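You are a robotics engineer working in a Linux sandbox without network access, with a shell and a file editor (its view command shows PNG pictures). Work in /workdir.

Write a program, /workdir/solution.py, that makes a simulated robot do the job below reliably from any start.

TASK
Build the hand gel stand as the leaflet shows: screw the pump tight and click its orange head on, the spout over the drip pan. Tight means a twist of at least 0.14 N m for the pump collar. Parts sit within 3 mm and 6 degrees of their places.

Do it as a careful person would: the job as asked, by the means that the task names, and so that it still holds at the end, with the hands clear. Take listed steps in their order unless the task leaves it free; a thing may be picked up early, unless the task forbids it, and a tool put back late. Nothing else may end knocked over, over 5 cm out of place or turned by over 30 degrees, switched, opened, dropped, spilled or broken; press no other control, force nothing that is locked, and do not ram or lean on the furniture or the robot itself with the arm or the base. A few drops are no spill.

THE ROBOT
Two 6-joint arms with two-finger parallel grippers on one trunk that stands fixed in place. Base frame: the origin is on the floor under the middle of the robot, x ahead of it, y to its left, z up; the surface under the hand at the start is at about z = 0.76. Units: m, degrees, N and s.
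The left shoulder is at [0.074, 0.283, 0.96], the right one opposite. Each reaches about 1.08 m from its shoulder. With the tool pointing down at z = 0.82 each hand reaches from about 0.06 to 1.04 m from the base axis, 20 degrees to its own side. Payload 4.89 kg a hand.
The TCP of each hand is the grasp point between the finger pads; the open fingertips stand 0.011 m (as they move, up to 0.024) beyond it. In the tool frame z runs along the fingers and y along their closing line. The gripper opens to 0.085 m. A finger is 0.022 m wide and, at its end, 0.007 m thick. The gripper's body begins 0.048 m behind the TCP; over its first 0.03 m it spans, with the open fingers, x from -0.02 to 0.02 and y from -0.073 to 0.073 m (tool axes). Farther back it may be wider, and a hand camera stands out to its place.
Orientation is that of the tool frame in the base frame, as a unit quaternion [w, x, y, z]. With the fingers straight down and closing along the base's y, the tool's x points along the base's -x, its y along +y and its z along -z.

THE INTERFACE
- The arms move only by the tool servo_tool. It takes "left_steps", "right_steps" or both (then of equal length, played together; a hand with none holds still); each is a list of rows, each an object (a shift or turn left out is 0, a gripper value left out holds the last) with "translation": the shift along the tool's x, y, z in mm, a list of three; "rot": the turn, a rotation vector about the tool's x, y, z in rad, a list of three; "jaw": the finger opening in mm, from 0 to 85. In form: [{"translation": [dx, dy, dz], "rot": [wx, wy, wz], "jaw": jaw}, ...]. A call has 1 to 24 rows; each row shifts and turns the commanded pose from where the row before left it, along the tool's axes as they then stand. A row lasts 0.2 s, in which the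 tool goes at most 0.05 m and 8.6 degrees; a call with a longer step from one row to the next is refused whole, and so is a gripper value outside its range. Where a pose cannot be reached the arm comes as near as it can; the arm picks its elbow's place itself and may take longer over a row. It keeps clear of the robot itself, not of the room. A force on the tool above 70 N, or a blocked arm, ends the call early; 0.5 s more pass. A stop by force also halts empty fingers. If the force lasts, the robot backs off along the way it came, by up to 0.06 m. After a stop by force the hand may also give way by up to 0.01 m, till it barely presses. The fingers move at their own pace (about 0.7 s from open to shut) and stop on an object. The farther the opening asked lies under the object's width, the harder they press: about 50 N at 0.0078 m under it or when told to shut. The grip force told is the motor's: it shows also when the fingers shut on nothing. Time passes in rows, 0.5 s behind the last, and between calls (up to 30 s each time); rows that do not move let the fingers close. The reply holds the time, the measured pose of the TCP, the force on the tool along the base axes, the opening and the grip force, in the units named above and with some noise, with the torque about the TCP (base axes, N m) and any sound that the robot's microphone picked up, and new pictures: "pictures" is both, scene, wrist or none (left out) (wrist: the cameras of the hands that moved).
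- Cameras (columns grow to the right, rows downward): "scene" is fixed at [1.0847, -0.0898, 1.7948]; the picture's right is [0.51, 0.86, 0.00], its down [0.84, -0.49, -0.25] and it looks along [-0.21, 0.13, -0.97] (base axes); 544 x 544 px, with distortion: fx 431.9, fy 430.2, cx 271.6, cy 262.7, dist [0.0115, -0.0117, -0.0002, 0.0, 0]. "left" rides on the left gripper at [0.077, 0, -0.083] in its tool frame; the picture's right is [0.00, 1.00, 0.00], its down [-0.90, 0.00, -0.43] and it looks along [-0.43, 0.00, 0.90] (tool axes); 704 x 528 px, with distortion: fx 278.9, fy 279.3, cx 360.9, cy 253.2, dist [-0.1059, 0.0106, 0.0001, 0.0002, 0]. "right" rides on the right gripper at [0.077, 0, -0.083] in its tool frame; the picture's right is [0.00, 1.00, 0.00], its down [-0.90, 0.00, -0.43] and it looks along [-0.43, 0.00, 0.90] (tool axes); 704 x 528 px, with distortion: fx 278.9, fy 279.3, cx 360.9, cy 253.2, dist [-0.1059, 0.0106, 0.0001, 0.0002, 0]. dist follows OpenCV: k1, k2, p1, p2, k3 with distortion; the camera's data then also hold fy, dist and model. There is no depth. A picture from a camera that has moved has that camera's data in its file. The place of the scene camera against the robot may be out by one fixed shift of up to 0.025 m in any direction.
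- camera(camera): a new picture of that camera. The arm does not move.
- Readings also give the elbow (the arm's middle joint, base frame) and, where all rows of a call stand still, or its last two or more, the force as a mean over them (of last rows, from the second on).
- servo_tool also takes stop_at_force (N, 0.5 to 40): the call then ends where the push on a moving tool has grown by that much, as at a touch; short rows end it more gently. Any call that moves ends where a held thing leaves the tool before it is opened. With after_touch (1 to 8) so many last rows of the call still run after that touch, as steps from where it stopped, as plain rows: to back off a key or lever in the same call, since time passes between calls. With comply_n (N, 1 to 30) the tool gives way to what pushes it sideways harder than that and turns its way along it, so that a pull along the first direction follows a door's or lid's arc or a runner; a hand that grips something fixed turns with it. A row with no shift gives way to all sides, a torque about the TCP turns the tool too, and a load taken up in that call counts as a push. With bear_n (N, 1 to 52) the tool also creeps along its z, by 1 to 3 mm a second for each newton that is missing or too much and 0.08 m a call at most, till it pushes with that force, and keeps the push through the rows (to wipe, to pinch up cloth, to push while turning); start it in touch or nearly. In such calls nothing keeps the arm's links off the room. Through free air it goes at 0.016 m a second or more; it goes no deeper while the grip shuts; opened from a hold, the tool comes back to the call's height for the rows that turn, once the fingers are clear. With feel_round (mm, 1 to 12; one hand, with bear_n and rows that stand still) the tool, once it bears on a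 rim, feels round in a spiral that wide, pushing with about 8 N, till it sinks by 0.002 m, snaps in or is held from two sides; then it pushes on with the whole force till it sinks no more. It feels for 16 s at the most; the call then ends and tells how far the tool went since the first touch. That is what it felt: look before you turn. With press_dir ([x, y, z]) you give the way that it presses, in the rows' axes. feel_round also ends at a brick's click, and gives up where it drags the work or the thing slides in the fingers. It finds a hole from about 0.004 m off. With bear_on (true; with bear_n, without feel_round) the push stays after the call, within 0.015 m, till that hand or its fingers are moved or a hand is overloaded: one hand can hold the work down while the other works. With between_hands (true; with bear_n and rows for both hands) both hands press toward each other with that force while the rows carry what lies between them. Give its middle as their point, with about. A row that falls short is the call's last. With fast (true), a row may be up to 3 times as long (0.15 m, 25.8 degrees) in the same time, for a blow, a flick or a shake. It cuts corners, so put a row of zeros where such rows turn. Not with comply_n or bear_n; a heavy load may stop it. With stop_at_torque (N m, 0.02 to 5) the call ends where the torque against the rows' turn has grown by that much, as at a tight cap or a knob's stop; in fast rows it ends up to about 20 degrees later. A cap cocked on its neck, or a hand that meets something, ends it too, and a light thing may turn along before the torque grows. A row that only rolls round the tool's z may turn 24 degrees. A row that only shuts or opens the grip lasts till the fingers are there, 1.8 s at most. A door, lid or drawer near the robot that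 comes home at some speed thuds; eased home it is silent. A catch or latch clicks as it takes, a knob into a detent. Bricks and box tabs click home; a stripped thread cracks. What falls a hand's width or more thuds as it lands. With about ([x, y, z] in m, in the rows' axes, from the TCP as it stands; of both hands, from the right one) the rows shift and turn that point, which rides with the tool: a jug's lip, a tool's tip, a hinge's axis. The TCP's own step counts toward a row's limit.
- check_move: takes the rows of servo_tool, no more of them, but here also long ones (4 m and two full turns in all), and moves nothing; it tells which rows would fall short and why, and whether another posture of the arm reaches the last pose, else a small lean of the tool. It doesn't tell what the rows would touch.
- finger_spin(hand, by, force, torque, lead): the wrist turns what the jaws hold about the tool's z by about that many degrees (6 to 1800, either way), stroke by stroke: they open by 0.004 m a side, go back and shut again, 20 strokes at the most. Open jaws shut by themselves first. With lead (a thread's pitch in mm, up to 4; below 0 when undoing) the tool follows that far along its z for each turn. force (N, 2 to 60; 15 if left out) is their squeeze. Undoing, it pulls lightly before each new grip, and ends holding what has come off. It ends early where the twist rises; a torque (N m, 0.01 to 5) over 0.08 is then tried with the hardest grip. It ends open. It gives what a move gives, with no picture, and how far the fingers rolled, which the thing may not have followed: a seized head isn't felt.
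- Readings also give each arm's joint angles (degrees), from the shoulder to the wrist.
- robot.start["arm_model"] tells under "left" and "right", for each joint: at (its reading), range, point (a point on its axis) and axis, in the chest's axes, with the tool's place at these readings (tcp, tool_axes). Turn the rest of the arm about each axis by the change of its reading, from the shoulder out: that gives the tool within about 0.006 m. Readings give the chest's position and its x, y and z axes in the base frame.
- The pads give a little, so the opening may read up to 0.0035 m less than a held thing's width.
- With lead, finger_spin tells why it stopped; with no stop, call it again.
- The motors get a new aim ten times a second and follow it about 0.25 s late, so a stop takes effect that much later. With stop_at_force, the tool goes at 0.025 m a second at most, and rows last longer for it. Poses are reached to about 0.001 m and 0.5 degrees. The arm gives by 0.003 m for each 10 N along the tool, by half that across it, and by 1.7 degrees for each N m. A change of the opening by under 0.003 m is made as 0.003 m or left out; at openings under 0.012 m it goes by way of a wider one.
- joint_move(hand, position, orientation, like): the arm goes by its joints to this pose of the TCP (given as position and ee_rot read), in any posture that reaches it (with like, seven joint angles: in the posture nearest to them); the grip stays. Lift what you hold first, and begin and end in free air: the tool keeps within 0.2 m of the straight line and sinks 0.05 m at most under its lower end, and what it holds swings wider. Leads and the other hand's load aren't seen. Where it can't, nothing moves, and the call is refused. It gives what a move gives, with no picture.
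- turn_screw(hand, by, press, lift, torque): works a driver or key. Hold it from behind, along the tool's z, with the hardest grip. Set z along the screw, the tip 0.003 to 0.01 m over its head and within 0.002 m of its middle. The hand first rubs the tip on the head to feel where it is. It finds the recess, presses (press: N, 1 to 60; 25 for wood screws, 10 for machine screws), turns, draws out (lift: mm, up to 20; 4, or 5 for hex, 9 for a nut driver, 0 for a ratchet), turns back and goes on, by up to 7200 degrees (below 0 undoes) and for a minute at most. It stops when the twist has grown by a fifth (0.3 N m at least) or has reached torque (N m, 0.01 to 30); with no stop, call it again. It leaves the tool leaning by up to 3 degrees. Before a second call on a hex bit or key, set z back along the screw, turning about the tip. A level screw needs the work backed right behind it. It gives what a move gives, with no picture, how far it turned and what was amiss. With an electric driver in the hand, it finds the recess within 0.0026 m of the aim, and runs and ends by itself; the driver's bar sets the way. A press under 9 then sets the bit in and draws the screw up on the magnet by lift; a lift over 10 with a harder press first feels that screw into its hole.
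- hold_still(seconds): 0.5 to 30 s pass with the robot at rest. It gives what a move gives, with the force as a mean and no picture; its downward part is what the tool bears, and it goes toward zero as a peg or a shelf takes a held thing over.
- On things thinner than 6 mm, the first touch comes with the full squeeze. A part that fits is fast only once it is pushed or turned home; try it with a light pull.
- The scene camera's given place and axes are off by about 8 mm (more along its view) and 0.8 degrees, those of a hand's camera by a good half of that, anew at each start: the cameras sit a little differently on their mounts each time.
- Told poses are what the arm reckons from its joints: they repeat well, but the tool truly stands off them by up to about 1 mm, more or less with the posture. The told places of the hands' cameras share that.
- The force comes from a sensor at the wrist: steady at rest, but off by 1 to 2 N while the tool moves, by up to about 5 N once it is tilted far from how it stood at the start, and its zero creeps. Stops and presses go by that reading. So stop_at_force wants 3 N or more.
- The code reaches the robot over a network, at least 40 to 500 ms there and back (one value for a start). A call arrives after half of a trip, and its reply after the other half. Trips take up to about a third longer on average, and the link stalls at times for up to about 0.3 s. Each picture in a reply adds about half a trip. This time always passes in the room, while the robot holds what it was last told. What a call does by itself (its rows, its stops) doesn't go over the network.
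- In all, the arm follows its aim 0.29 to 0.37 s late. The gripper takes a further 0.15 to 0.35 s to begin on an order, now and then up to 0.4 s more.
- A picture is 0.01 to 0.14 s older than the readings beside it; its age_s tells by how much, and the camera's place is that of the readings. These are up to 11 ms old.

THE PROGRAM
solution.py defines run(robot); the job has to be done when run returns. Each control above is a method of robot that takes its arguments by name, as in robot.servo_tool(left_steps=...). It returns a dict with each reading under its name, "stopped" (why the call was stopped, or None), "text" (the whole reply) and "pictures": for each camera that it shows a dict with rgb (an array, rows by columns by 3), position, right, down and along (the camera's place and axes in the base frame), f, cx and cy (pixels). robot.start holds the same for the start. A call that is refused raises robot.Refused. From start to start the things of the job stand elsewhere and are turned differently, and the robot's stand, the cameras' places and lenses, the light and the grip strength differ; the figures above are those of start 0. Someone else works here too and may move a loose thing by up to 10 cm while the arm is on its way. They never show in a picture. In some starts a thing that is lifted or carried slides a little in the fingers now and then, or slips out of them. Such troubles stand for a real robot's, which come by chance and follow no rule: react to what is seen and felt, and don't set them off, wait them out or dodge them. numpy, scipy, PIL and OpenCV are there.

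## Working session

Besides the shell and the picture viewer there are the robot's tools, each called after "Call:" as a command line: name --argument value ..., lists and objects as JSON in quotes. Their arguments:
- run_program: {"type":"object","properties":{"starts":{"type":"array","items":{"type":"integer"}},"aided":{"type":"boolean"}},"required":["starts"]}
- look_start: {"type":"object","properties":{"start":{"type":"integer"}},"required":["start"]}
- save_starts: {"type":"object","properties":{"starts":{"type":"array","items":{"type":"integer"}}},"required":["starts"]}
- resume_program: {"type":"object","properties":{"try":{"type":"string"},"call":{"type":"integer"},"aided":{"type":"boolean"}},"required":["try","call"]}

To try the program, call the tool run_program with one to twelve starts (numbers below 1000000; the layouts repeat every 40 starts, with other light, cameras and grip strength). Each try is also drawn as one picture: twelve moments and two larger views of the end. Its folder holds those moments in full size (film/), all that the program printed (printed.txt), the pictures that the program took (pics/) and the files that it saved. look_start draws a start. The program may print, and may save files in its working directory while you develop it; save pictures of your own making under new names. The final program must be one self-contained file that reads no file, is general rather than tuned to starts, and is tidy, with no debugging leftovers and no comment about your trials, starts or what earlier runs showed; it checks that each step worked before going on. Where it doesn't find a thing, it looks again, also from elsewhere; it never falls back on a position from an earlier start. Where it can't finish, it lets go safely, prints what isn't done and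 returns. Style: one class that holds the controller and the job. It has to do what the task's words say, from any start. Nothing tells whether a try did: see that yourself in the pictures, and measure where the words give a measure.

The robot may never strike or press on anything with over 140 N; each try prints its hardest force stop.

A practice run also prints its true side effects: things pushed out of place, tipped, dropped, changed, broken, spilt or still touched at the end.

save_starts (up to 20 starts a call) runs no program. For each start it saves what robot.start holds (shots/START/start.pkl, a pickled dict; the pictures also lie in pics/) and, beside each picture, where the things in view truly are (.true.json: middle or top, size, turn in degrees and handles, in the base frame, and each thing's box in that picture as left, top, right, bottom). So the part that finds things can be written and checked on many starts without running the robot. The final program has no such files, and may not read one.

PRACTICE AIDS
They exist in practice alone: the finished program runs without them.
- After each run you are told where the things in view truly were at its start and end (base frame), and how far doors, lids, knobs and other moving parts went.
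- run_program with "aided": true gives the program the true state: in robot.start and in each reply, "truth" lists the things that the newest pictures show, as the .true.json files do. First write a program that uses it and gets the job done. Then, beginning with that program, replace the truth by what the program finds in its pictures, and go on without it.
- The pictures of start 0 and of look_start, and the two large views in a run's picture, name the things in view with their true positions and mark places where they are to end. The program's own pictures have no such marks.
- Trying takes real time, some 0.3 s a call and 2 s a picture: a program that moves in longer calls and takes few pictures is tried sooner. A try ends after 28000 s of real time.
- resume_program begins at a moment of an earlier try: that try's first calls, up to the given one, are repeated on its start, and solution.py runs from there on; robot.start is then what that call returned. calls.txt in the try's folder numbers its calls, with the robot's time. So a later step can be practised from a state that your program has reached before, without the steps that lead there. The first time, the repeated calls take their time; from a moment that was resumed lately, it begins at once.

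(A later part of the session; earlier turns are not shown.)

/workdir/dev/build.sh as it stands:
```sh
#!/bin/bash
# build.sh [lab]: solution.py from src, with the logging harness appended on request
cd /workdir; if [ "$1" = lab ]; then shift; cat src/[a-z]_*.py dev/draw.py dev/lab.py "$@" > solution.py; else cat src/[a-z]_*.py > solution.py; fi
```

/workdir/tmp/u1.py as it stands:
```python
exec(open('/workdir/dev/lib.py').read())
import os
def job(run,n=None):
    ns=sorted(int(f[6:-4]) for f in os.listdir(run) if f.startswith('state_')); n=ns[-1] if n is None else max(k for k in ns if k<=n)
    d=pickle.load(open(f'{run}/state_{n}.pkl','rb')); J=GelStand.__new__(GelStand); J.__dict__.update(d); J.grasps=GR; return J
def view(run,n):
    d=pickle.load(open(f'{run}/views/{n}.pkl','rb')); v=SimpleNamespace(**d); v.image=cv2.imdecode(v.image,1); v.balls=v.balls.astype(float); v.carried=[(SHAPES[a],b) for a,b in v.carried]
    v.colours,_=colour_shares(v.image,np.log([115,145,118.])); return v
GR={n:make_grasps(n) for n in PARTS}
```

Call:
run_program --starts '[100,101,102,103,104,105,106,107,108,109,110,111]' --aided false

```text
start 100: the program ran to its end; ended at 1734 s after 681 calls; force stops 0; side effects: none; picture: runs/045_start100/film.png
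truly, at the start (base frame, m): drip pan middle [0.946, -0.262, 0.77], turned -60.0 degrees; drip grid middle [0.747, -0.314, 0.785], turned -153.0 degrees; square post middle [0.645, -0.18, 0.866], turned 90.0 degrees; bottle cradle middle [0.955, -0.009, 0.775], turned 79.0 degrees; spacer sleeve middle [0.652, -0.23, 0.799], turned 175.0 degrees; empty refill bottle middle [0.688, 0.382, 0.802], turned -9.0 degrees; neck ring middle [0.937, 0.104, 0.77], turned 157.0 degrees; hand gel sign middle [0.611, 0.219, 0.816], turned 133.0 degrees; pump collar middle [0.583, -0.004, 0.777], turned 47.0 degrees; pump head middle [0.77, 0.151, 0.78], turned 172.0 degrees; gel stand leaflet middle [0.399, -0.016, 0.893], turned 91.0 degrees; wet wipe pack middle [0.742, -0.512, 0.785], turned 176.0 degrees; wet wipe pack middle [0.758, -0.614, 0.876], turned 93.0 degrees; green parts board middle [0.74, -0.03, 0.808], turned 90.0 degrees; gel stand foot middle [0.757, -0.03, 0.783], turned 90.0 degrees; wet wipe pack middle [0.638, -0.668, 0.834], turned 2.0 degrees
truly, at the end (base frame, m): drip pan middle [0.808, -0.029, 0.798], turned -90.0 degrees; drip grid middle [0.808, -0.03, 0.806], turned -90.0 degrees; square post middle [0.69, -0.03, 0.871], turned 0.0 degrees; bottle cradle middle [0.724, -0.03, 0.81], turned 89.0 degrees; spacer sleeve middle [0.69, -0.03, 0.853], turned -1.0 degrees; empty refill bottle middle [0.746, -0.031, 0.85], turned 179.0 degrees; neck ring middle [0.722, -0.03, 0.891], turned 89.0 degrees; hand gel sign middle [0.69, -0.03, 0.989], turned 89.0 degrees; pump collar middle [0.746, -0.031, 0.871], turned 133.0 degrees; pump head middle [0.764, -0.032, 0.931], turned 88.0 degrees; spray bottle middle [0.37, 0.69, 0.895], turned -70.0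 degrees
truly, parts that move: kitchen scale tare button slides from 0 (shut) to 2 (open) mm: -0 at the start, -0 to -0 on the way, -0 at the end
The stand is built.

start 101: the program ran to its end; ended at 1302 s after 530 calls; force stops 0; side effects: none; picture: runs/045_start101/film.png
truly, at the start (base frame, m): drip pan middle [0.774, -0.248, 0.781], turned 8.0 degrees; drip grid middle [0.582, -0.467, 0.78], turned 82.0 degrees; square post middle [0.645, -0.28, 0.866], turned 90.0 degrees; bottle cradle middle [0.927, -0.233, 0.775], turned -179.0 degrees; spacer sleeve middle [0.715, -0.327, 0.799], turned 111.0 degrees; empty refill bottle middle [0.75, 0.02, 0.826], turned 94.0 degrees; neck ring middle [0.794, 0.141, 0.781], turned -79.0 degrees; hand gel sign middle [0.544, 0.028, 0.792], turned -94.0 degrees; pump collar middle [0.678, -0.008, 0.788], turned -35.0 degrees; pump head middle [0.932, -0.049, 0.769], turned -177.0 degrees; gel stand leaflet middle [0.417, -0.157, 0.893], turned 86.0 degrees; kitchen scale middle [0.71, 0.35, 0.769], turned 90.0 degrees; gel stand foot middle [0.757, -0.13, 0.783], turned 90.0 degrees
truly, at the end (base frame, m): drip pan middle [0.808, -0.13, 0.798], turned 90.0 degrees; drip grid middle [0.808, -0.13, 0.806], turned -90.0 degrees; square post middle [0.69, -0.13, 0.871], turned 89.0 degrees; bottle cradle middle [0.724, -0.13, 0.81], turned 89.0 degrees; spacer sleeve middle [0.69, -0.129, 0.853], turned 89.0 degrees; empty refill bottle middle [0.747, -0.13, 0.85], turned -1.0 degrees; neck ring middle [0.722, -0.13, 0.891], turned 89.0 degrees; hand gel sign middle [0.69, -0.13, 0.989], turned 89.0 degrees; pump collar middle [0.747, -0.13, 0.871], turned -113.0 degrees; pump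 head middle [0.764, -0.13, 0.93], turned 90.0 degrees; spray bottle middle [0.37, 0.59, 0.895], turned -70.0 degrees; sponge middle [0.53, 0.58, 0.776]
truly, parts that move: kitchen scale tare button slides from 0 (shut) to 2 (open) mm: -0 at the start, -0 to -0 on the way, -0 at the end; spray bottle trigger turns from 0 (shut) to 20 (open) degrees: -0 at the start, -0 to -0 on the way, -0 at the end
The stand is built.

start 102: the program ran to its end; ended at 4553 s after 1580 calls; force stops 0; side effects: none; picture: runs/045_start102/film.png
truly, at the start (base frame, m): drip pan middle [0.569, 0.21, 0.781], turned -176.0 degrees; drip grid middle [0.744, 0.275, 0.785], turned -12.0 degrees; square post middle [0.805, 0.13, 0.866], turned -90.0 degrees; bottle cradle middle [0.594, 0.126, 0.786], turned -99.0 degrees; spacer sleeve middle [0.912, 0.281, 0.774], turned -87.0 degrees; empty refill bottle middle [0.912, -0.221, 0.788], turned 126.0 degrees; neck ring middle [0.666, -0.282, 0.781], turned 150.0 degrees; hand gel sign middle [0.805, -0.285, 0.816], turned -90.0 degrees; pump collar middle [0.731, 0.118, 0.788], turned 161.0 degrees; pump head middle [0.521, -0.131, 0.769], turned -35.0 degrees; wet wipe pack middle [0.602, 0.509, 0.836], turned -7.0 degrees; gel stand foot middle [0.693, -0.02, 0.783], turned -90.0 degrees; wet wipe pack middle [0.692, 0.565, 0.876], turned -87.0 degrees; wet wipe pack middle [0.708, 0.462, 0.785], turned -4.0 degrees; green parts board middle [0.71, -0.02, 0.808], turned -90.0 degrees; travel wipe sachet middle [0.453, 0.538, 0.815], turned -78.0 degrees
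truly, at the end (base frame, m): drip pan middle [0.641, -0.021, 0.798], turned -90.0 degrees; drip grid middle [0.641, -0.02, 0.806], turned -90.0 degrees; square post middle [0.756, -0.022, 0.89], turned -89.0 degrees; bottle cradle middle [0.719, -0.023, 0.81], turned -89.0 degrees; spacer sleeve middle [0.755, -0.022, 0.853], turned -179.0 degrees; empty refill bottle middle [0.799, 0.062, 0.822], turned 39.0 degrees; neck ring middle [0.837, 0.032, 0.818], turned -128.0 degrees; hand gel sign middle [0.805, -0.285, 0.816], turned -90.0 degrees; pump collar middle [0.813, 0.051, 0.829], turned -125.0 degrees; pump head middle [0.69, -0.018, 0.816], turned -89.0 degrees; travel wipe sachet middle [0.453, 0.538, 0.815], turned -78.0 degrees; wet wipe pack middle [0.602, 0.509, 0.836], turned -7.0 degrees; wet wipe pack middle [0.434, 0.488, 0.785], turned -40.0 degrees; wet wipe pack middle [0.514, 0.559, 0.785], turned -37.0 degrees; wet wipe pack middle [0.692, 0.565, 0.876], turned -87.0 degrees
truly, parts that move: kitchen scale tare button slides from 0 (shut) to 2 (open) mm: -0 at the start, -0 to -0 on the way, -0 at the end; spray bottle trigger turns from 0 (shut) to 20 (open) degrees: -0 at the start, -0 to -0 on the way, -0 at the end
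At the sleeve: the sleeve has been moved.
At the pump: the left arm did not get through: None.
At the head: there is no room for a hand at the head.
At the head: not found: head.
At the head: not found: head.
At the head: not found: head.
At the head: not found: head.
At the head: not found: head.
At the head: not found: head.
At the head: not found: head.
At the head: not found: head.
At the head: not found: head.
At the head: not found: head.
At the head: not found: head.
Stopped: the head could not be fitted.
Not done: head, sign.

start 103: the program ran to its end; ended at 1646 s after 541 calls; force stops 0; side effects: none; picture: runs/045_start103/film.png
truly, at the start (base frame, m): drip pan middle [0.512, 0.088, 0.77], turned -89.0 degrees; drip grid middle [0.713, 0.15, 0.785], turned 112.0 degrees; square post middle [0.805, 0.13, 0.866], turned -90.0 degrees; bottle cradle middle [0.52, -0.088, 0.782], turned 100.0 degrees; spacer sleeve middle [0.752, 0.315, 0.799], turned 159.0 degrees; empty refill bottle middle [0.696, -0.154, 0.826], turned 15.0 degrees; neck ring middle [0.611, -0.344, 0.781], turned -92.0 degrees; hand gel sign middle [0.843, -0.087, 0.816], turned -120.0 degrees; pump collar middle [0.872, 0.007, 0.777], turned -168.0 degrees; pump head middle [0.603, -0.171, 0.78], turned 85.0 degrees; wet wipe pack middle [0.602, 0.509, 0.836], turned -7.0 degrees; wet wipe pack middle [0.434, 0.488, 0.785], turned -40.0 degrees; travel wipe sachet middle [0.453, 0.538, 0.815], turned -78.0 degrees; wet wipe pack middle [0.692, 0.565, 0.876], turned -87.0 degrees; wet wipe pack middle [0.708, 0.462, 0.785], turned -4.0 degrees; wet wipe pack middle [0.514, 0.559, 0.785], turned -37.0 degrees
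truly, at the end (base frame, m): drip pan middle [0.643, -0.021, 0.798], turned -90.0 degrees; drip grid middle [0.643, -0.021, 0.806], turned 90.0 degrees; square post middle [0.76, -0.02, 0.871], turned -91.0 degrees; bottle cradle middle [0.726, -0.02, 0.81], turned -91.0 degrees; spacer sleeve middle [0.76, -0.021, 0.853], turned 180.0 degrees; empty refill bottle middle [0.704, -0.02, 0.85], turned -2.0 degrees; neck ring middle [0.727, -0.02, 0.891], turned -91.0 degrees; hand gel sign middle [0.76, -0.02, 0.989], turned -90.0 degrees; pump collar middle [0.704, -0.02, 0.871], turned 145.0 degrees; pump head middle [0.687, -0.02, 0.931], turned -90.0 degrees; travel wipe sachet middle [0.453, 0.538, 0.815], turned -78.0 degrees; wet wipe pack middle [0.602, 0.509, 0.836], turned -7.0 degrees; wet wipe pack middle [0.434, 0.488, 0.785], turned -40.0 degrees; wet wipe pack middle [0.597, 0.648, 0.834], turned -165.0 degrees; wet wipe pack middle [0.514, 0.559, 0.785], turned -37.0 degrees; wet wipe pack middle [0.692, 0.565, 0.876], turned -87.0 degrees
truly, parts that move: kitchen scale tare button slides from 0 (shut) to 2 (open) mm: -0 at the start, -0 to -0 on the way, -0 at the end
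The stand is built.

start 104: the program ran to its end; ended at 1457 s after 529 calls; force stops 0; side effects: none; picture: runs/045_start104/film.png
truly, at the start (base frame, m): drip pan middle [0.825, -0.44, 0.781], turned -90.0 degrees; drip grid middle [0.574, -0.422, 0.78], turned 109.0 degrees; square post middle [0.645, -0.28, 0.866], turned 90.0 degrees; bottle cradle middle [0.831, -0.282, 0.786], turned -4.0 degrees; spacer sleeve middle [0.699, -0.365, 0.799], turned 166.0 degrees; empty refill bottle middle [0.754, 0.032, 0.826], turned -153.0 degrees; neck ring middle [0.754, 0.2, 0.781], turned -130.0 degrees; hand gel sign middle [0.599, 0.138, 0.816], turned 11.0 degrees; pump collar middle [0.581, 0.043, 0.788], turned 45.0 degrees; pump head middle [0.883, 0.064, 0.78], turned -152.0 degrees; gel stand leaflet middle [0.411, -0.141, 0.893], turned 89.0 degrees; wet wipe pack middle [0.742, -0.612, 0.785], turned 176.0 degrees; gel stand foot middle [0.757, -0.13, 0.783], turned 90.0 degrees; green parts board middle [0.74, -0.13, 0.808], turned 90.0 degrees; kitchen scale middle [0.71, 0.35, 0.769], turned 90.0 degrees; wet wipe pack middle [0.758, -0.714, 0.876], turned 93.0 degrees
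truly, at the end (base frame, m): drip pan middle [0.808, -0.129, 0.798], turned 90.0 degrees; drip grid middle [0.808, -0.128, 0.806], turned -90.0 degrees; square post middle [0.69, -0.129, 0.871], turned 90.0 degrees; bottle cradle middle [0.725, -0.13, 0.81], turned 90.0 degrees; spacer sleeve middle [0.69, -0.129, 0.853], turned 180.0 degrees; empty refill bottle middle [0.747, -0.13, 0.85], turned 180.0 degrees; neck ring middle [0.723, -0.13, 0.891], turned 90.0 degrees; hand gel sign middle [0.69, -0.129, 0.989], turned 90.0 degrees; pump collar middle [0.747, -0.13, 0.871], turned 123.0 degrees; pump head middle [0.765, -0.13, 0.931], turned 90.0 degrees; sponge middle [0.53, 0.58, 0.776]
truly, parts that move: kitchen scale tare button slides from 0 (shut) to 2 (open) mm: -0 at the start, -0 to -0 on the way, -0 at the end
The stand is built.

start 105: the program ran to its end; ended at 1597 s after 607 calls; force stops 0; side effects: none; picture: runs/045_start105/film.png
truly, at the start (base frame, m): drip pan middle [0.936, -0.252, 0.781], turned -59.0 degrees; drip grid middle [0.721, -0.293, 0.785], turned 174.0 degrees; square post middle [0.695, -0.23, 0.866], turned 90.0 degrees; bottle cradle middle [0.975, 0.001, 0.782], turned 156.0 degrees; spacer sleeve middle [0.591, -0.403, 0.774], turned 92.0 degrees; empty refill bottle middle [0.73, 0.258, 0.826], turned 18.0 degrees; neck ring middle [0.987, 0.123, 0.776], turned 108.0 degrees; hand gel sign middle [0.55, 0.158, 0.771], turned -85.0 degrees; pump collar middle [0.595, -0.078, 0.776], turned -177.0 degrees; pump head middle [0.841, 0.156, 0.78], turned 63.0 degrees; gel stand leaflet middle [0.475, -0.152, 0.893], turned 88.0 degrees; wet wipe pack middle [0.792, -0.562, 0.785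], turned 176.0 degrees; wet wipe pack middle [0.808, -0.664, 0.876], turned 93.0 degrees; wet wipe pack middle [0.899, -0.609, 0.836], turned 173.0 degrees; gel stand foot middle [0.807, -0.08, 0.783], turned 90.0 degrees; green parts board middle [0.79, -0.08, 0.808], turned 90.0 degrees
truly, at the end (base frame, m): drip pan middle [0.858, -0.08, 0.798], turned -90.0 degrees; drip grid middle [0.857, -0.079, 0.806], turned 90.0 degrees; square post middle [0.74, -0.079, 0.871], turned 90.0 degrees; bottle cradle middle [0.775, -0.079, 0.81], turned 90.0 degrees; spacer sleeve middle [0.74, -0.08, 0.853], turned 180.0 degrees; empty refill bottle middle [0.795, -0.08, 0.85], turned 90.0 degrees; neck ring middle [0.772, -0.08, 0.891], turned 90.0 degrees; hand gel sign middle [0.74, -0.079, 0.989], turned 90.0 degrees; pump collar middle [0.795, -0.08, 0.871], turned 118.0 degrees; pump head middle [0.813, -0.08, 0.931], turned 90.0 degrees
truly, parts that move: kitchen scale tare button slides from 0 (shut) to 2 (open) mm: -0 at the start, -0 to -0 on the way, -0 at the end
The stand is built.

start 106: the program ran to its end; ended at 1567 s after 585 calls; force stops 0; side effects: none; picture: runs/045_start106/film.png
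truly, at the start (base frame, m): drip pan middle [0.919, -0.148, 0.781], turned -31.0 degrees; drip grid middle [0.668, -0.198, 0.78], turned -106.0 degrees; square post middle [0.745, -0.08, 0.866], turned 90.0 degrees; bottle cradle middle [0.901, -0.046, 0.786], turned -93.0 degrees; spacer sleeve middle [0.829, -0.226, 0.799], turned -6.0 degrees; empty refill bottle middle [0.857, 0.182, 0.826], turned 82.0 degrees; neck ring middle [0.888, 0.351, 0.781], turned 41.0 degrees; hand gel sign middle [0.643, 0.214, 0.786], turned -90.0 degrees; pump collar middle [0.684, -0.028, 0.776], turned -37.0 degrees; pump head middle [0.926, 0.234, 0.78], turned -9.0 degrees; gel stand leaflet middle [0.52, 0.11, 0.893], turned 90.0 degrees; green parts board middle [0.84, 0.07, 0.808], turned 90.0 degrees; gel stand foot middle [0.857, 0.07, 0.783], turned 90.0 degrees
truly, at the end (base frame, m): drip pan middle [0.908, 0.07, 0.798], turned 90.0 degrees; drip grid middle [0.908, 0.07, 0.806], turned -90.0 degrees; square post middle [0.79, 0.07, 0.871], turned 90.0 degrees; bottle cradle middle [0.825, 0.07, 0.81], turned 89.0 degrees; spacer sleeve middle [0.79, 0.07, 0.853], turned 0.0 degrees; empty refill bottle middle [0.847, 0.07, 0.85], turned 89.0 degrees; neck ring middle [0.823, 0.07, 0.891], turned 90.0 degrees; hand gel sign middle [0.79, 0.07, 0.989], turned -90.0 degrees; pump collar middle [0.847, 0.07, 0.871], turned -19.0 degrees; pump head middle [0.865, 0.07, 0.931], turned 90.0 degrees
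truly, parts that move: kitchen scale tare button slides from 0 (shut) to 2 (open) mm: -0 at the start, -0 to -0 on the way, -0 at the end
The stand is built.

start 107: the program ran to its end; ended at 4741 s after 1557 calls; force stops 0; side effects: none; picture: runs/045_start107/film.png
truly, at the start (base frame, m): drip pan middle [0.666, 0.236, 0.781], turned 87.0 degrees; drip grid middle [0.758, 0.34, 0.78], turned 94.0 degrees; square post middle [0.855, 0.18, 0.866], turned -90.0 degrees; bottle cradle middle [0.563, 0.037, 0.78], turned 161.0 degrees; spacer sleeve middle [0.933, 0.329, 0.788], turned -21.0 degrees; empty refill bottle middle [0.74, -0.091, 0.826], turned -177.0 degrees; neck ring middle [0.7, -0.274, 0.781], turned -179.0 degrees; hand gel sign middle [0.873, -0.168, 0.816], turned -142.0 degrees; pump collar middle [0.885, -0.049, 0.788], turned -88.0 degrees; pump head middle [0.569, -0.1, 0.769], turned -30.0 degrees; wet wipe pack middle [0.652, 0.559, 0.836], turned -7.0 degrees; wet wipe pack middle [0.484, 0.538, 0.785], turned -40.0 degrees; wet wipe pack middle [0.758, 0.512, 0.785], turned -4.0 degrees; travel wipe sachet middle [0.503, 0.588, 0.815], turned -78.0 degrees; wet wipe pack middle [0.742, 0.615, 0.876], turned -87.0 degrees; gel stand foot middle [0.743, 0.03, 0.783], turned -90.0 degrees
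truly, at the end (base frame, m): drip pan middle [0.694, 0.032, 0.798], turned 93.0 degrees; drip grid middle [0.695, 0.032, 0.806], turned -87.0 degrees; square post middle [0.736, 0.091, 0.809], turned 110.0 degrees; bottle cradle middle [0.783, 0.024, 0.825], turned 102.0 degrees; spacer sleeve middle [0.762, 0.075, 0.814], turned 115.0 degrees; empty refill bottle middle [0.709, -0.158, 0.817], turned 120.0 degrees; neck ring middle [0.727, -0.204, 0.819], turned -161.0 degrees; hand gel sign middle [0.873, -0.168, 0.816], turned -142.0 degrees; pump collar middle [0.718, -0.174, 0.826], turned -172.0 degrees; pump head middle [0.743, -0.21, 0.868], turned -157.0 degrees; travel wipe sachet middle [0.503, 0.588, 0.815], turned -78.0 degrees; wet wipe pack middle [0.484, 0.538, 0.785], turned -40.0 degrees; wet wipe pack middle [0.652, 0.559, 0.836], turned -7.0 degrees; wet wipe pack middle [0.564, 0.609, 0.785], turned -37.0 degrees
truly, parts that move: kitchen scale tare button slides from 0 (shut) to 2 (open) mm: -0 at the start, -0 to -0 on the way, -0 at the end; spray bottle trigger turns from 0 (shut) to 20 (open) degrees: -0 at the start, -0 to -0 on the way, -0 at the end
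At the head: the right arm did not get through: None.
At the head: the foot is not where it was.
At the head: the head is not in the hand.
At the head: not found: head.
At the head: not found: head.
At the head: not found: head.
At the head: not found: head.
At the head: not found: head.
At the head: not found: head.
At the head: not found: head.
At the head: not found: head.
At the head: not found: head.
At the head: not found: head.
Stopped: the head could not be fitted.
Not done: head, sign.

start 108: the program ran to its end; ended at 1631 s after 614 calls; force stops 0; side effects: none; picture: runs/045_start108/film.png
truly, at the start (base frame, m): drip pan middle [0.939, -0.269, 0.781], turned -176.0 degrees; drip grid middle [0.766, -0.317, 0.78], turned 39.0 degrees; square post middle [0.695, -0.13, 0.866], turned 90.0 degrees; bottle cradle middle [0.983, -0.045, 0.78], turned -161.0 degrees; spacer sleeve middle [0.592, -0.24, 0.774], turned 122.0 degrees; empty refill bottle middle [0.802, 0.137, 0.826], turned -165.0 degrees; neck ring middle [0.867, 0.312, 0.781], turned -167.0 degrees; hand gel sign middle [0.655, 0.257, 0.816], turned 168.0 degrees; pump collar middle [0.658, -0.029, 0.788], turned 69.0 degrees; pump head middle [0.946, 0.128, 0.78], turned 157.0 degrees; wet wipe pack middle [0.808, -0.564, 0.876], turned 93.0 degrees; wet wipe pack middle [0.792, -0.462, 0.785], turned 176.0 degrees; gel stand leaflet middle [0.469, 0.04, 0.893], turned 93.0 degrees; wet wipe pack middle [0.688, -0.618, 0.834], turned 2.0 degrees; wet wipe pack middle [0.898, -0.509, 0.836], turned 173.0 degrees; wet wipe pack middle [0.649, -0.636, 0.785], turned -111.0 degrees
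truly, at the end (base frame, m): drip pan middle [0.857, 0.02, 0.798], turned -90.0 degrees; drip grid middle [0.858, 0.019, 0.806], turned -90.0 degrees; square post middle [0.74, 0.02, 0.871], turned 89.0 degrees; bottle cradle middle [0.775, 0.02, 0.81], turned 89.0 degrees; spacer sleeve middle [0.74, 0.021, 0.853], turned 179.0 degrees; empty refill bottle middle [0.797, 0.02, 0.85], turned 178.0 degrees; neck ring middle [0.773, 0.02, 0.891], turned 89.0 degrees; hand gel sign middle [0.74, 0.021, 0.989], turned 90.0 degrees; pump collar middle [0.797, 0.02, 0.871], turned -25.0 degrees; pump head middle [0.815, 0.02, 0.93], turned 89.0 degrees
truly, parts that move: kitchen scale tare button slides from 0 (shut) to 2 (open) mm: -0 at the start, -0 to -0 on the way, -0 at the end
At the cradle: room had to be made for the cradle.
The stand is built.

start 109: the program ran to its end; ended at 3445 s after 976 calls; force stops 0; side effects: none; picture: runs/045_start109/film.png
truly, at the start (base frame, m): drip pan middle [0.918, -0.364, 0.778], turned -26.0 degrees; drip grid middle [0.661, -0.462, 0.78], turned 42.0 degrees; square post middle [0.645, -0.28, 0.866], turned 90.0 degrees; bottle cradle middle [0.797, -0.485, 0.782], turned -108.0 degrees; spacer sleeve middle [0.646, -0.336, 0.799], turned -24.0 degrees; empty refill bottle middle [0.75, 0.287, 0.802], turned -97.0 degrees; neck ring middle [0.855, 0.094, 0.781], turned 103.0 degrees; hand gel sign middle [0.566, 0.087, 0.805], turned 99.0 degrees; pump collar middle [0.579, -0.081, 0.777], turned 0.0 degrees; pump head middle [0.896, -0.019, 0.78], turned 117.0 degrees; gel stand leaflet middle [0.42, -0.09, 0.893], turned 90.0 degrees; wet wipe pack middle [0.758, -0.715,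 0.876], turned 93.0 degrees; wet wipe pack middle [0.742, -0.612, 0.785], turned 176.0 degrees; wet wipe pack middle [0.848, -0.659, 0.836], turned 173.0 degrees; wet wipe pack middle [0.637, -0.768, 0.834], turned 2.0 degrees; wet wipe pack middle [0.599, -0.786, 0.785], turned -111.0 degrees
truly, at the end (base frame, m): drip pan middle [0.808, -0.129, 0.798], turned -90.0 degrees; drip grid middle [0.809, -0.129, 0.806], turned 90.0 degrees; square post middle [0.69, -0.13, 0.871], turned -1.0 degrees; bottle cradle middle [0.724, -0.13, 0.81], turned 89.0 degrees; spacer sleeve middle [0.69, -0.13, 0.853], turned -91.0 degrees; empty refill bottle middle [0.745, -0.131, 0.85], turned 89.0 degrees; neck ring middle [0.723, -0.13, 0.891], turned 89.0 degrees; hand gel sign middle [0.69, -0.13, 0.989], turned 89.0 degrees; pump collar middle [0.745, -0.131, 0.871], turned -59.0 degrees; pump head middle [0.763, -0.131, 0.931], turned 89.0 degrees; spray bottle middle [0.37, 0.59, 0.895], turned -70.0 degrees; sponge middle [0.53, 0.58, 0.776]
truly, parts that move: kitchen scale tare button slides from 0 (shut) to 2 (open) mm: -0 at the start, -0 to -0 on the way, -0 at the end; spray bottle trigger turns from 0 (shut) to 20 (open) degrees: -0 at the start, -0 to -0 on the way, -0 at the end
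The post does not go in.
At the post: room had to be made for the post.
The stand is built.

start 110: the program ran to its end; ended at 1291 s after 509 calls; force stops 0; side effects: none; picture: runs/045_start110/film.png
truly, at the start (base frame, m): drip pan middle [0.922, -0.018, 0.778], turned 175.0 degrees; drip grid middle [0.679, -0.228, 0.785], turned -179.0 degrees; square post middle [0.645, -0.18, 0.866], turned 90.0 degrees; bottle cradle middle [0.915, -0.167, 0.781], turned -2.0 degrees; spacer sleeve middle [0.603, -0.326, 0.799], turned -126.0 degrees; empty refill bottle middle [0.704, 0.287, 0.826], turned -116.0 degrees; neck ring middle [0.814, 0.241, 0.781], turned -75.0 degrees; hand gel sign middle [0.594, -0.103, 0.816], turned -145.0 degrees; pump collar middle [0.557, 0.144, 0.777], turned 63.0 degrees; pump head middle [0.921, 0.149, 0.769], turned -42.0 degrees; gel stand leaflet middle [0.42, 0.01, 0.893], turned 90.0 degrees; wet wipe pack middle [0.742, -0.512, 0.785], turned 176.0 degrees; wet wipe pack middle [0.758, -0.614, 0.876], turned 93.0 degrees; green parts board middle [0.74, -0.03, 0.808], turned 90.0 degrees; gel stand foot middle [0.757, -0.03, 0.783], turned 90.0 degrees
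truly, at the end (base frame, m): drip pan middle [0.808, -0.03, 0.798], turned 90.0 degrees; drip grid middle [0.808, -0.03, 0.806], turned 90.0 degrees; square post middle [0.69, -0.03, 0.871], turned 89.0 degrees; bottle cradle middle [0.725, -0.031, 0.81], turned 88.0 degrees; spacer sleeve middle [0.69, -0.03, 0.853], turned -1.0 degrees; empty refill bottle middle [0.746, -0.031, 0.85], turned 178.0 degrees; neck ring middle [0.723, -0.03, 0.891], turned 89.0 degrees; hand gel sign middle [0.69, -0.029, 0.989], turned -90.0 degrees; pump collar middle [0.746, -0.031, 0.871], turned -42.0 degrees; pump head middle [0.763, -0.031, 0.93], turned 90.0 degrees; spray bottle middle [0.37, 0.69, 0.895], turned -70.0 degrees; wet wipe pack middle [0.638, -0.668, 0.834], turned 2.0 degrees
truly, parts that move: kitchen scale tare button slides from 0 (shut) to 2 (open) mm: -0 at the start, -0 to -0 on the way, -0 at the end
The stand is built.

start 111: the program ran to its end; ended at 1403 s after 561 calls; force stops 0; side effects: none; picture: runs/045_start111/film.png
truly, at the start (base frame, m): drip pan middle [0.848, -0.427, 0.781], turned 120.0 degrees; drip grid middle [0.644, -0.385, 0.78], turned 175.0 degrees; square post middle [0.695, -0.28, 0.866], turned 90.0 degrees; bottle cradle middle [0.983, -0.266, 0.781], turned 56.0 degrees; spacer sleeve middle [0.645, -0.448, 0.799], turned 95.0 degrees; empty refill bottle middle [0.792, -0.005, 0.826], turned -33.0 degrees; neck ring middle [0.835, 0.137, 0.781], turned -120.0 degrees; hand gel sign middle [0.65, 0.095, 0.816], turned -39.0 degrees; pump collar middle [0.67, -0.203, 0.788], turned 84.0 degrees; pump head middle [0.967, -0.145, 0.769], turned 13.0 degrees; gel stand leaflet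 middle [0.46, -0.106, 0.893], turned 89.0 degrees; kitchen scale middle [0.76, 0.35, 0.769], turned 90.0 degrees; green parts board middle [0.79, -0.13, 0.808], turned 90.0 degrees; wet wipe pack middle [0.792, -0.612, 0.785], turned 176.0 degrees; wet wipe pack middle [0.808, -0.715, 0.876], turned 93.0 degrees; gel stand foot middle [0.807, -0.13, 0.783], turned 90.0 degrees
truly, at the end (base frame, m): drip pan middle [0.858, -0.13, 0.798], turned -90.0 degrees; drip grid middle [0.857, -0.13, 0.806], turned -90.0 degrees; square post middle [0.74, -0.13, 0.871], turned 90.0 degrees; bottle cradle middle [0.775, -0.13, 0.81], turned 89.0 degrees; spacer sleeve middle [0.74, -0.13, 0.853], turned 90.0 degrees; empty refill bottle middle [0.797, -0.131, 0.85], turned -91.0 degrees; neck ring middle [0.773, -0.13, 0.891], turned 90.0 degrees; hand gel sign middle [0.74, -0.13, 0.989], turned 90.0 degrees; pump collar middle [0.797, -0.131, 0.871], turned 12.0 degrees; pump head middle [0.815, -0.131, 0.93], turned 89.0 degrees; spray bottle middle [0.42, 0.59, 0.895], turned -70.0 degrees
truly, parts that move: kitchen scale tare button slides from 0 (shut) to 2 (open) mm: -0 at the start, -0 to -0 on the way, -0 at the end
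At the head: room had to be made for the head.
The stand is built.
```

View /workdir/runs/045_start102/film.png

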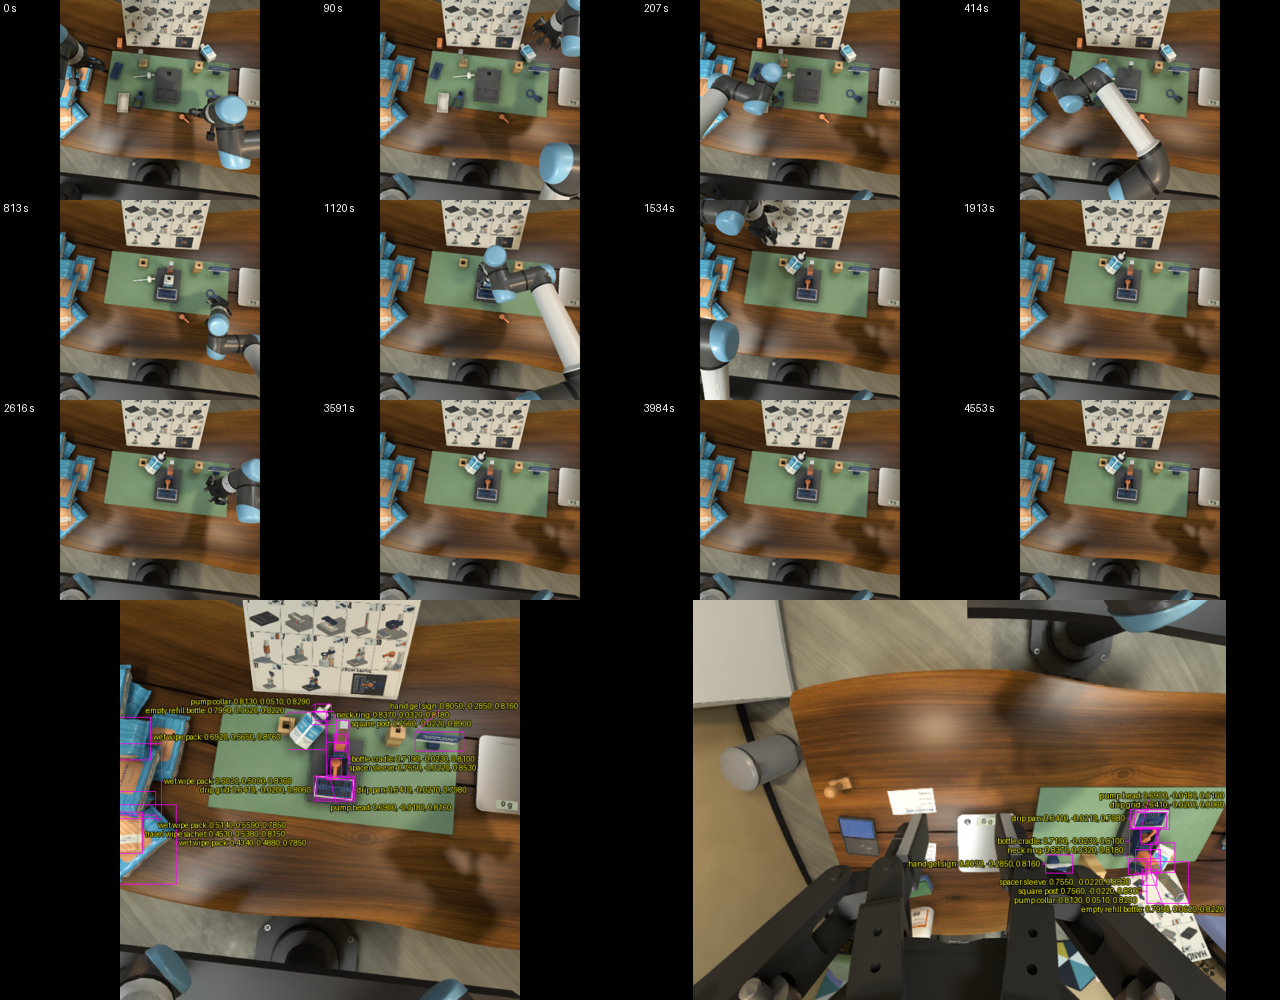

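View /workdir/runs/045_start107/film.png

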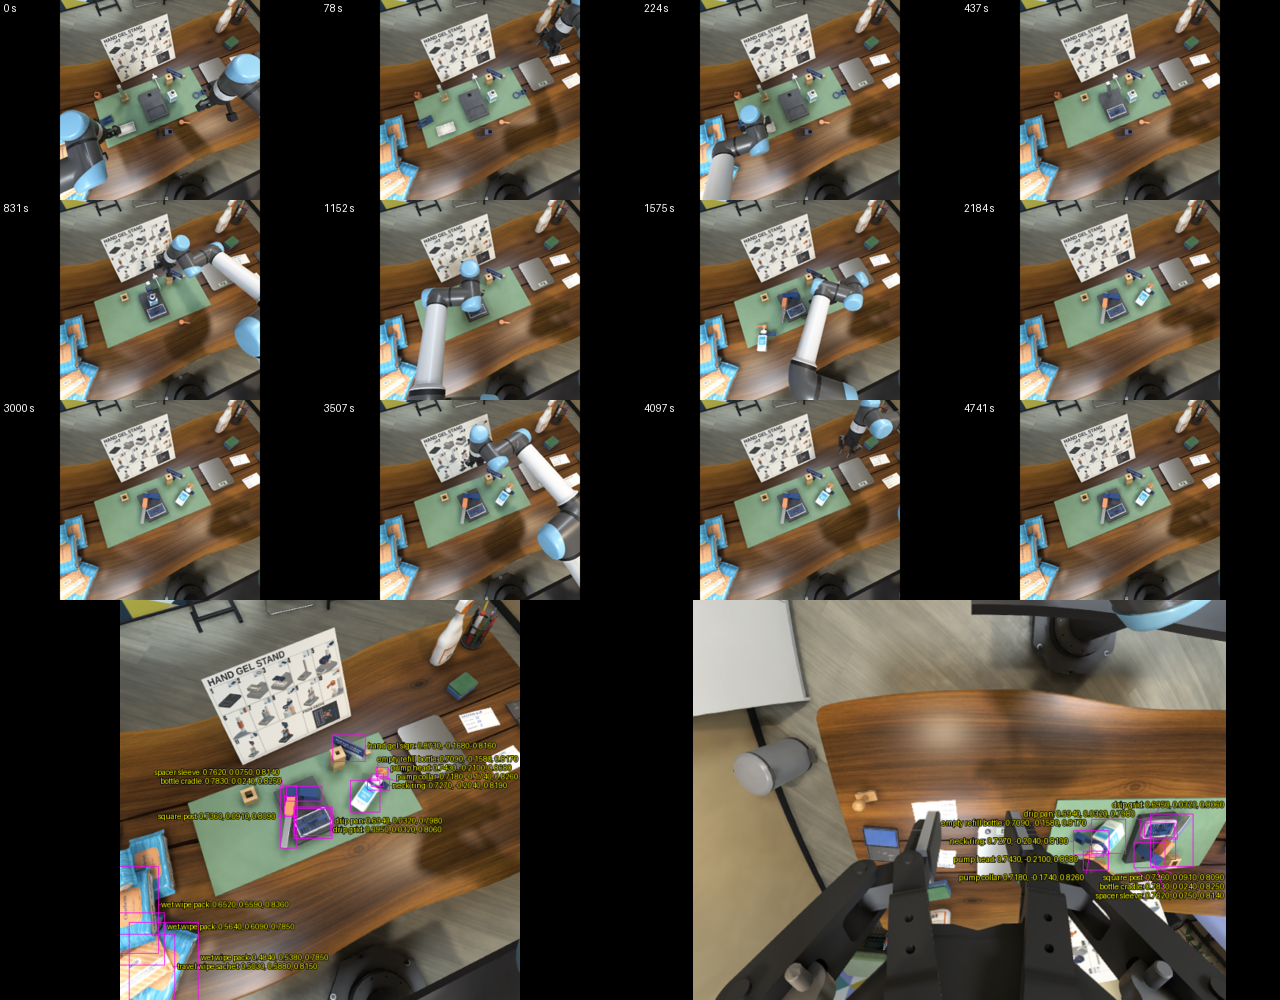

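```bash
cd /workdir; ls runs/045_start102 runs/045_start102/film; ls runs/045_start102/pics | wc -l; head -5 runs/045_start102/calls.txt | cut -c1-300; df -h /workdir | tail -1
```

```text
runs/045_start102:
calls.txt
film
film.png
pics
printed.txt
solution.py

runs/045_start102/film:
00_0s.png
01_90s.png
02_207s.png
03_414s.png
04_813s.png
05_1120s.png
06_1534s.png
07_1913s.png
08_2616s.png
09_3591s.png
10_3984s.png
11_4553s.png
930
1 5.2 s servo_tool
2 7.4 s servo_tool
3 10.9 s servo_tool
4 13.3 s servo_tool
5 13.5 s camera
/dev/vda        252G   14G   68G  17% /
```

```bash
cd /workdir && ls runs/045_start102/pics | head -8; cat runs/045_start102/pics/$(ls runs/045_start102/pics | grep json | sed -n 10p); cat tmp/v1.py; awk '$2>900 && $2<1400 && /camera/' runs/045_start102/calls.txt | tr '\n' ';' | sed 's/ s camera//g'; echo; awk '$2>1000 && $2<1500 && /camera/' runs/045_start107/calls.txt | tr '\n' ';'| sed 's/ s camera//g'
```

```text
000_left.json
000_left.png
000_right.json
000_right.png
000_scene.json
000_scene.png
007_left.json
007_left.png
{"position": [0.4003, -0.0873, 1.0788], "right": [-0.5013, 0.8653, 0.0027], "down": [0.653, 0.3762, 0.6573], "along": [0.5677, 0.3311, -0.7536], "f": 278.9, "cx": 360.9, "cy": 253.2, "fy": 279.3, "dist": [-0.1059, 0.0106, 0.0001, 0.0002, 0], "model": "radial", "age_s": 0.016}exec(open('/workdir/tmp/u1.py').read())
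run,a,b=sys.argv[1],int(sys.argv[2]),int(sys.argv[3])
ns=[n for n in sorted(int(f[:-4]) for f in os.listdir(run+'/views')) if a<=n<=b][:6]
ims=[]
for n in ns:
    v=view(run,n); im=cv2.resize(v.image[...,::-1].copy(),(470,352)); cv2.putText(im,str(n),(5,20),0,.7,(0,0,255),2); ims.append(im)
while len(ims)%3: ims.append(ims[0]*0)
cv2.imwrite('tmp/o.png',np.vstack([np.hstack(ims[k:k+3]) for k in range(0,len(ims),3)]))
349 905.3;352 912.8;357 923.8;361 934.5;363 936.8;365 939.1;397 1008.9;399 1015.0;404 1029.3;408 1038.3;411 1046.3;477 1255.8;479 1260.1;482 1265.9;487 1276.9;489 1280.7;491 1284.3;493 1287.7;517 1329.3;519 1334.1;521 1337.0;523 1343.0;527 1356.6;529 1361.8;532 1368.5;537 1379.6;539 1383.2;541 1387.0;543 1390.6;
360 1000.7;363 1009.6;428 1225.6;430 1231.7;433 1238.6;438 1250.7;440 1255.2;442 1259.3;444 1263.2;464 1303.3;466 1309.8;471 1326.2;474 1333.0;478 1343.7;483 1355.7;486 1360.2;489 1366.1;494 1376.2;499 1386.7;501 1392.6;509 1413.2;511 1417.8;516 1430.3;518 1435.1;524 1452.3;527 1459.0;529 1464.0;532 1471.2;535 1478.6;537 1482.6;543 1499.4;
```

```bash
cd /workdir && cat > tmp/v2.py <<'EOF'
# montage of a clean run's pictures: v2.py run t0 t1 [cols] (robot time)
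import sys,os,cv2,numpy as np,glob
run,t0,t1=sys.argv[1],float(sys.argv[2]),float(sys.argv[3]); cols=int(sys.argv[4]) if len(sys.argv)>4 else 4
calls=[l.split() for l in open(run+'/calls.txt')]; cams=[(int(c[0]),float(c[1])) for c in calls if c[3]=='camera']
files=sorted([f for f in glob.glob(run+'/pics/*.png') if not os.path.basename(f).startswith('000')],key=lambda f:int(os.path.basename(f).split('_')[0]))
print(len(cams),len(files))
ims=[]; w=1400//cols
for (n,t),f in zip(cams,files):
    if t0<=t<=t1:
        im=cv2.resize(cv2.imread(f),(w,w*3//4),interpolation=cv2.INTER_AREA); cv2.putText(im,'%d %.0fs %s'%(n,t,os.path.basename(f)[:-4]),(5,18),0,.55,(0,0,255),2); ims.append(im)
while len(ims)%cols: ims.append(ims[0]*0)
cv2.imwrite('tmp/o.png',np.vstack([np.hstack(ims[k:k+cols]) for k in range(0,len(ims),cols)]))
EOF
python tmp/v2.py runs/045_start102 900 1330 4; cp tmp/o.png tmp/o1.png; python tmp/v2.py runs/045_start107 1220 1420 4; cp tmp/o.png tmp/o2.png
```

```text
462 462
446 446
```

View /workdir/tmp/o1.png

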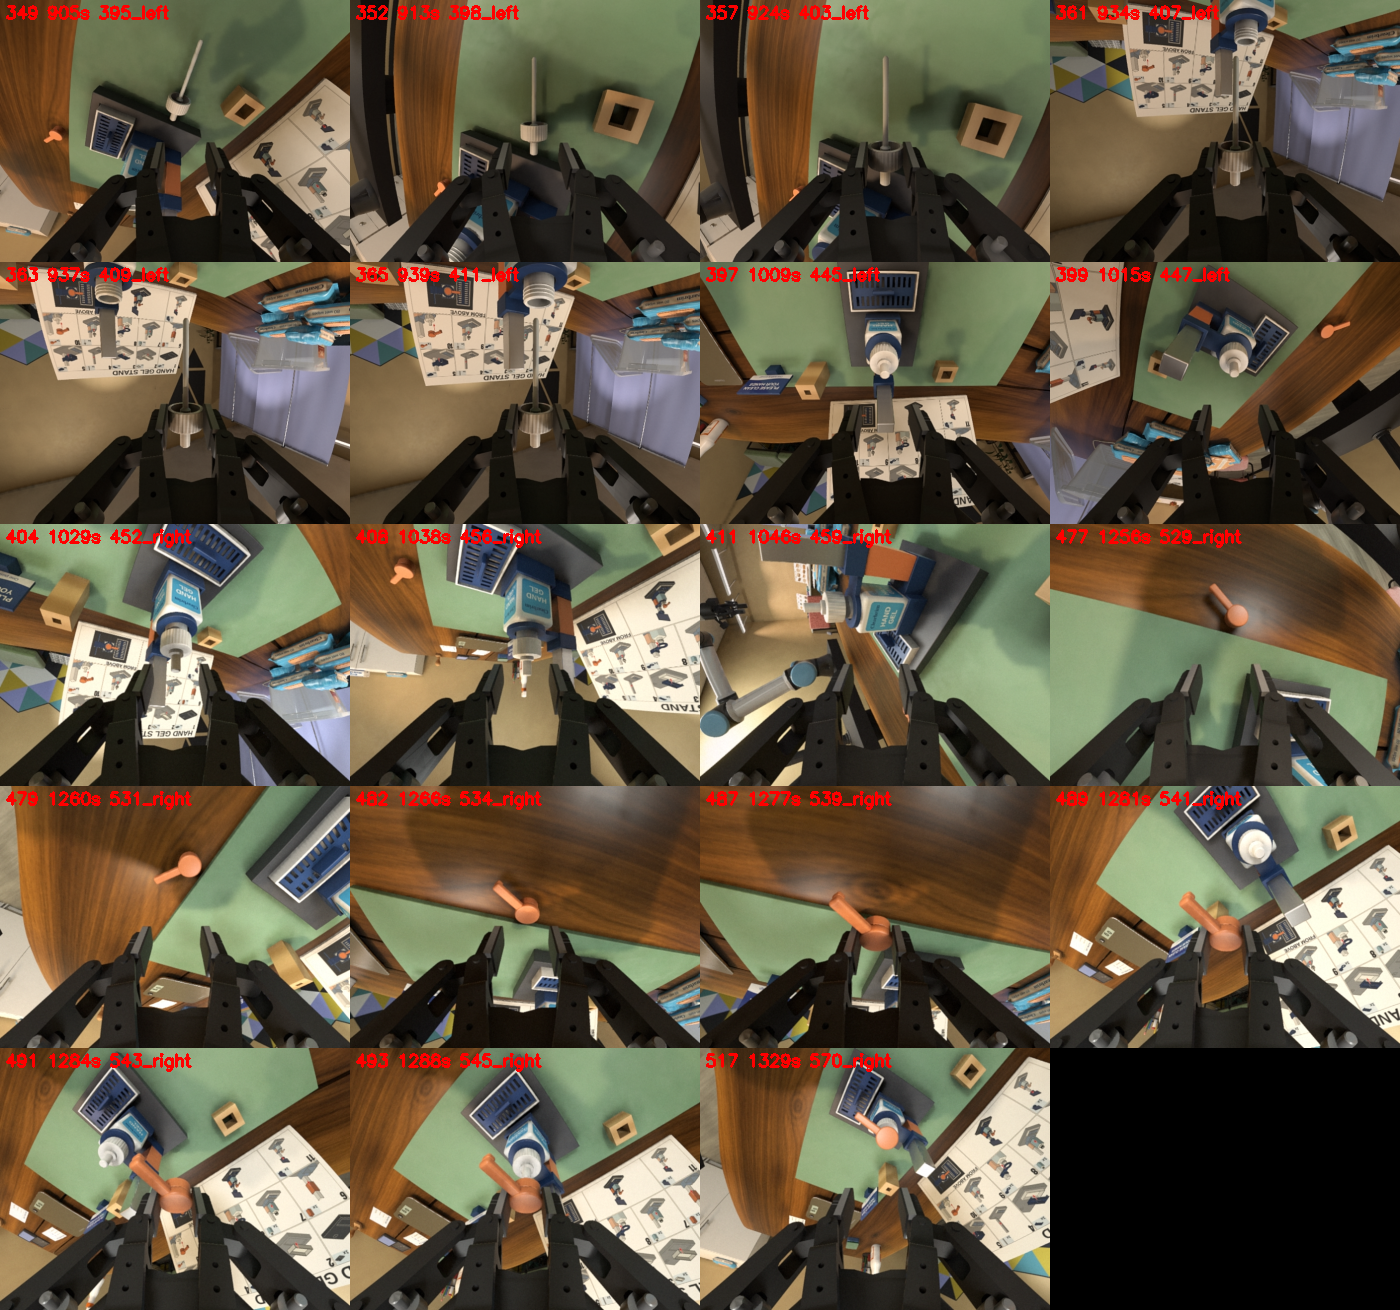

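View /workdir/tmp/o2.png

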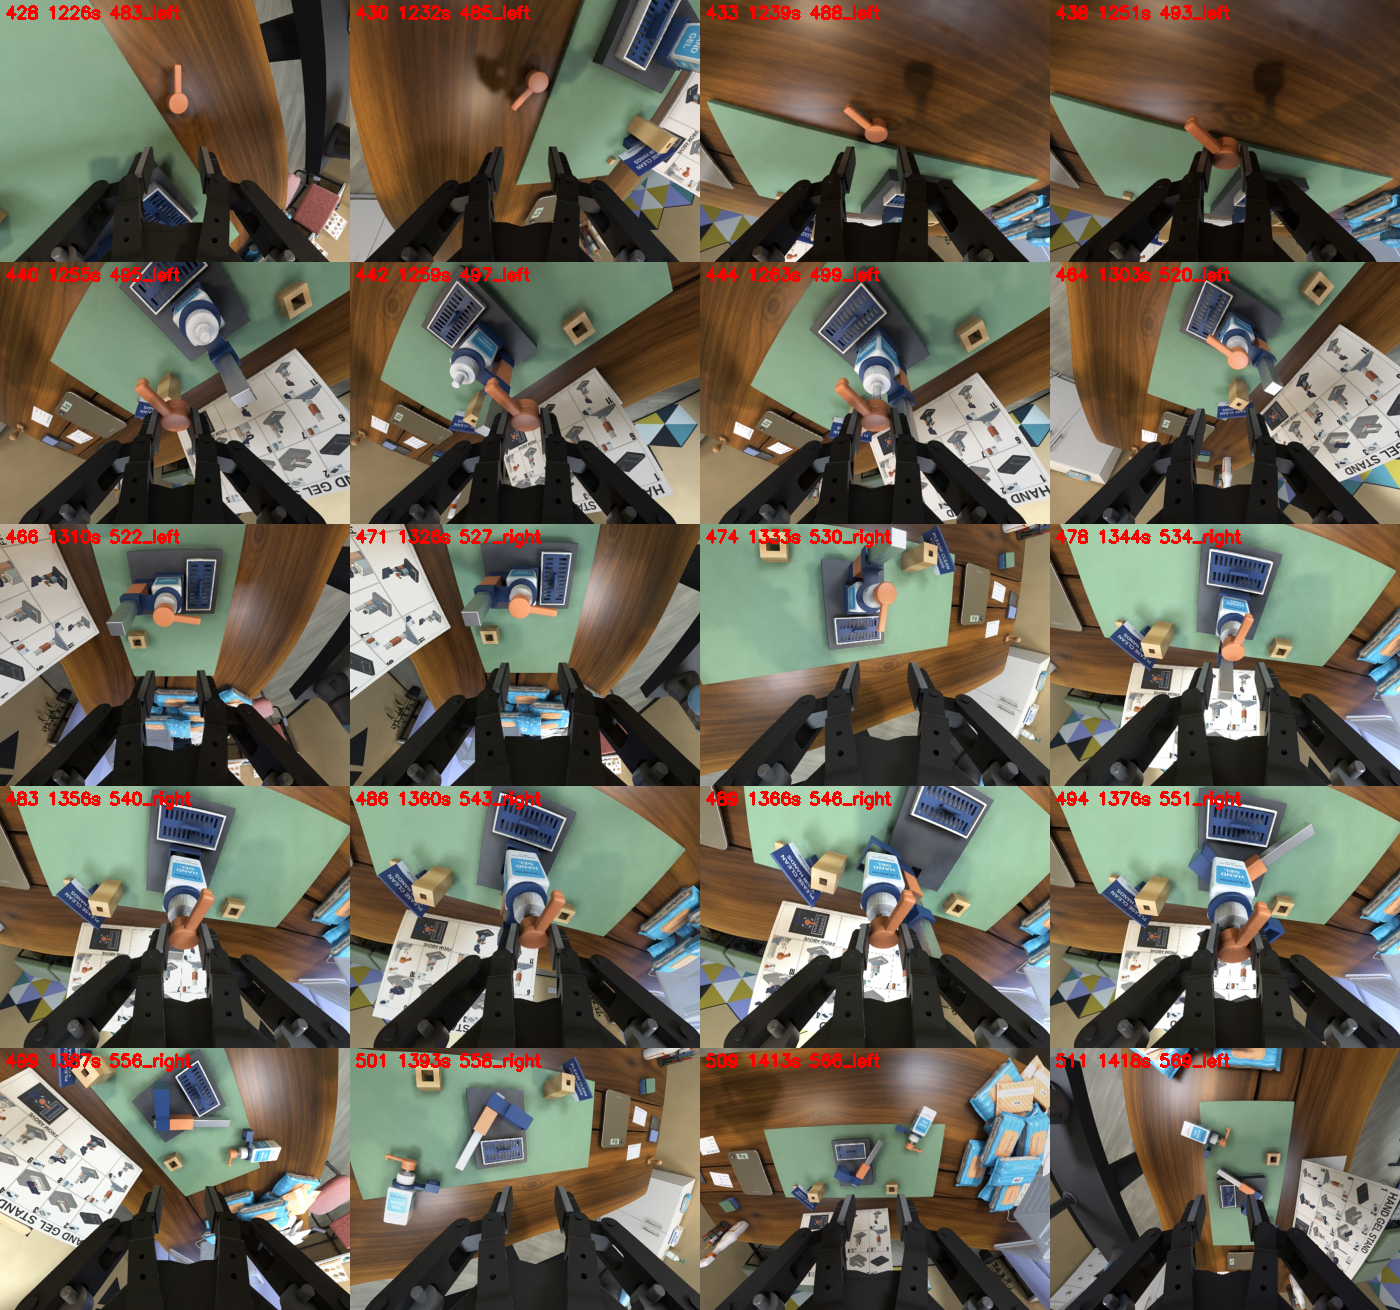

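```bash
cd /workdir && python tmp/v2.py runs/045_start102 1325 1392 4; dev/build.sh lab
```

```text
462 462
```

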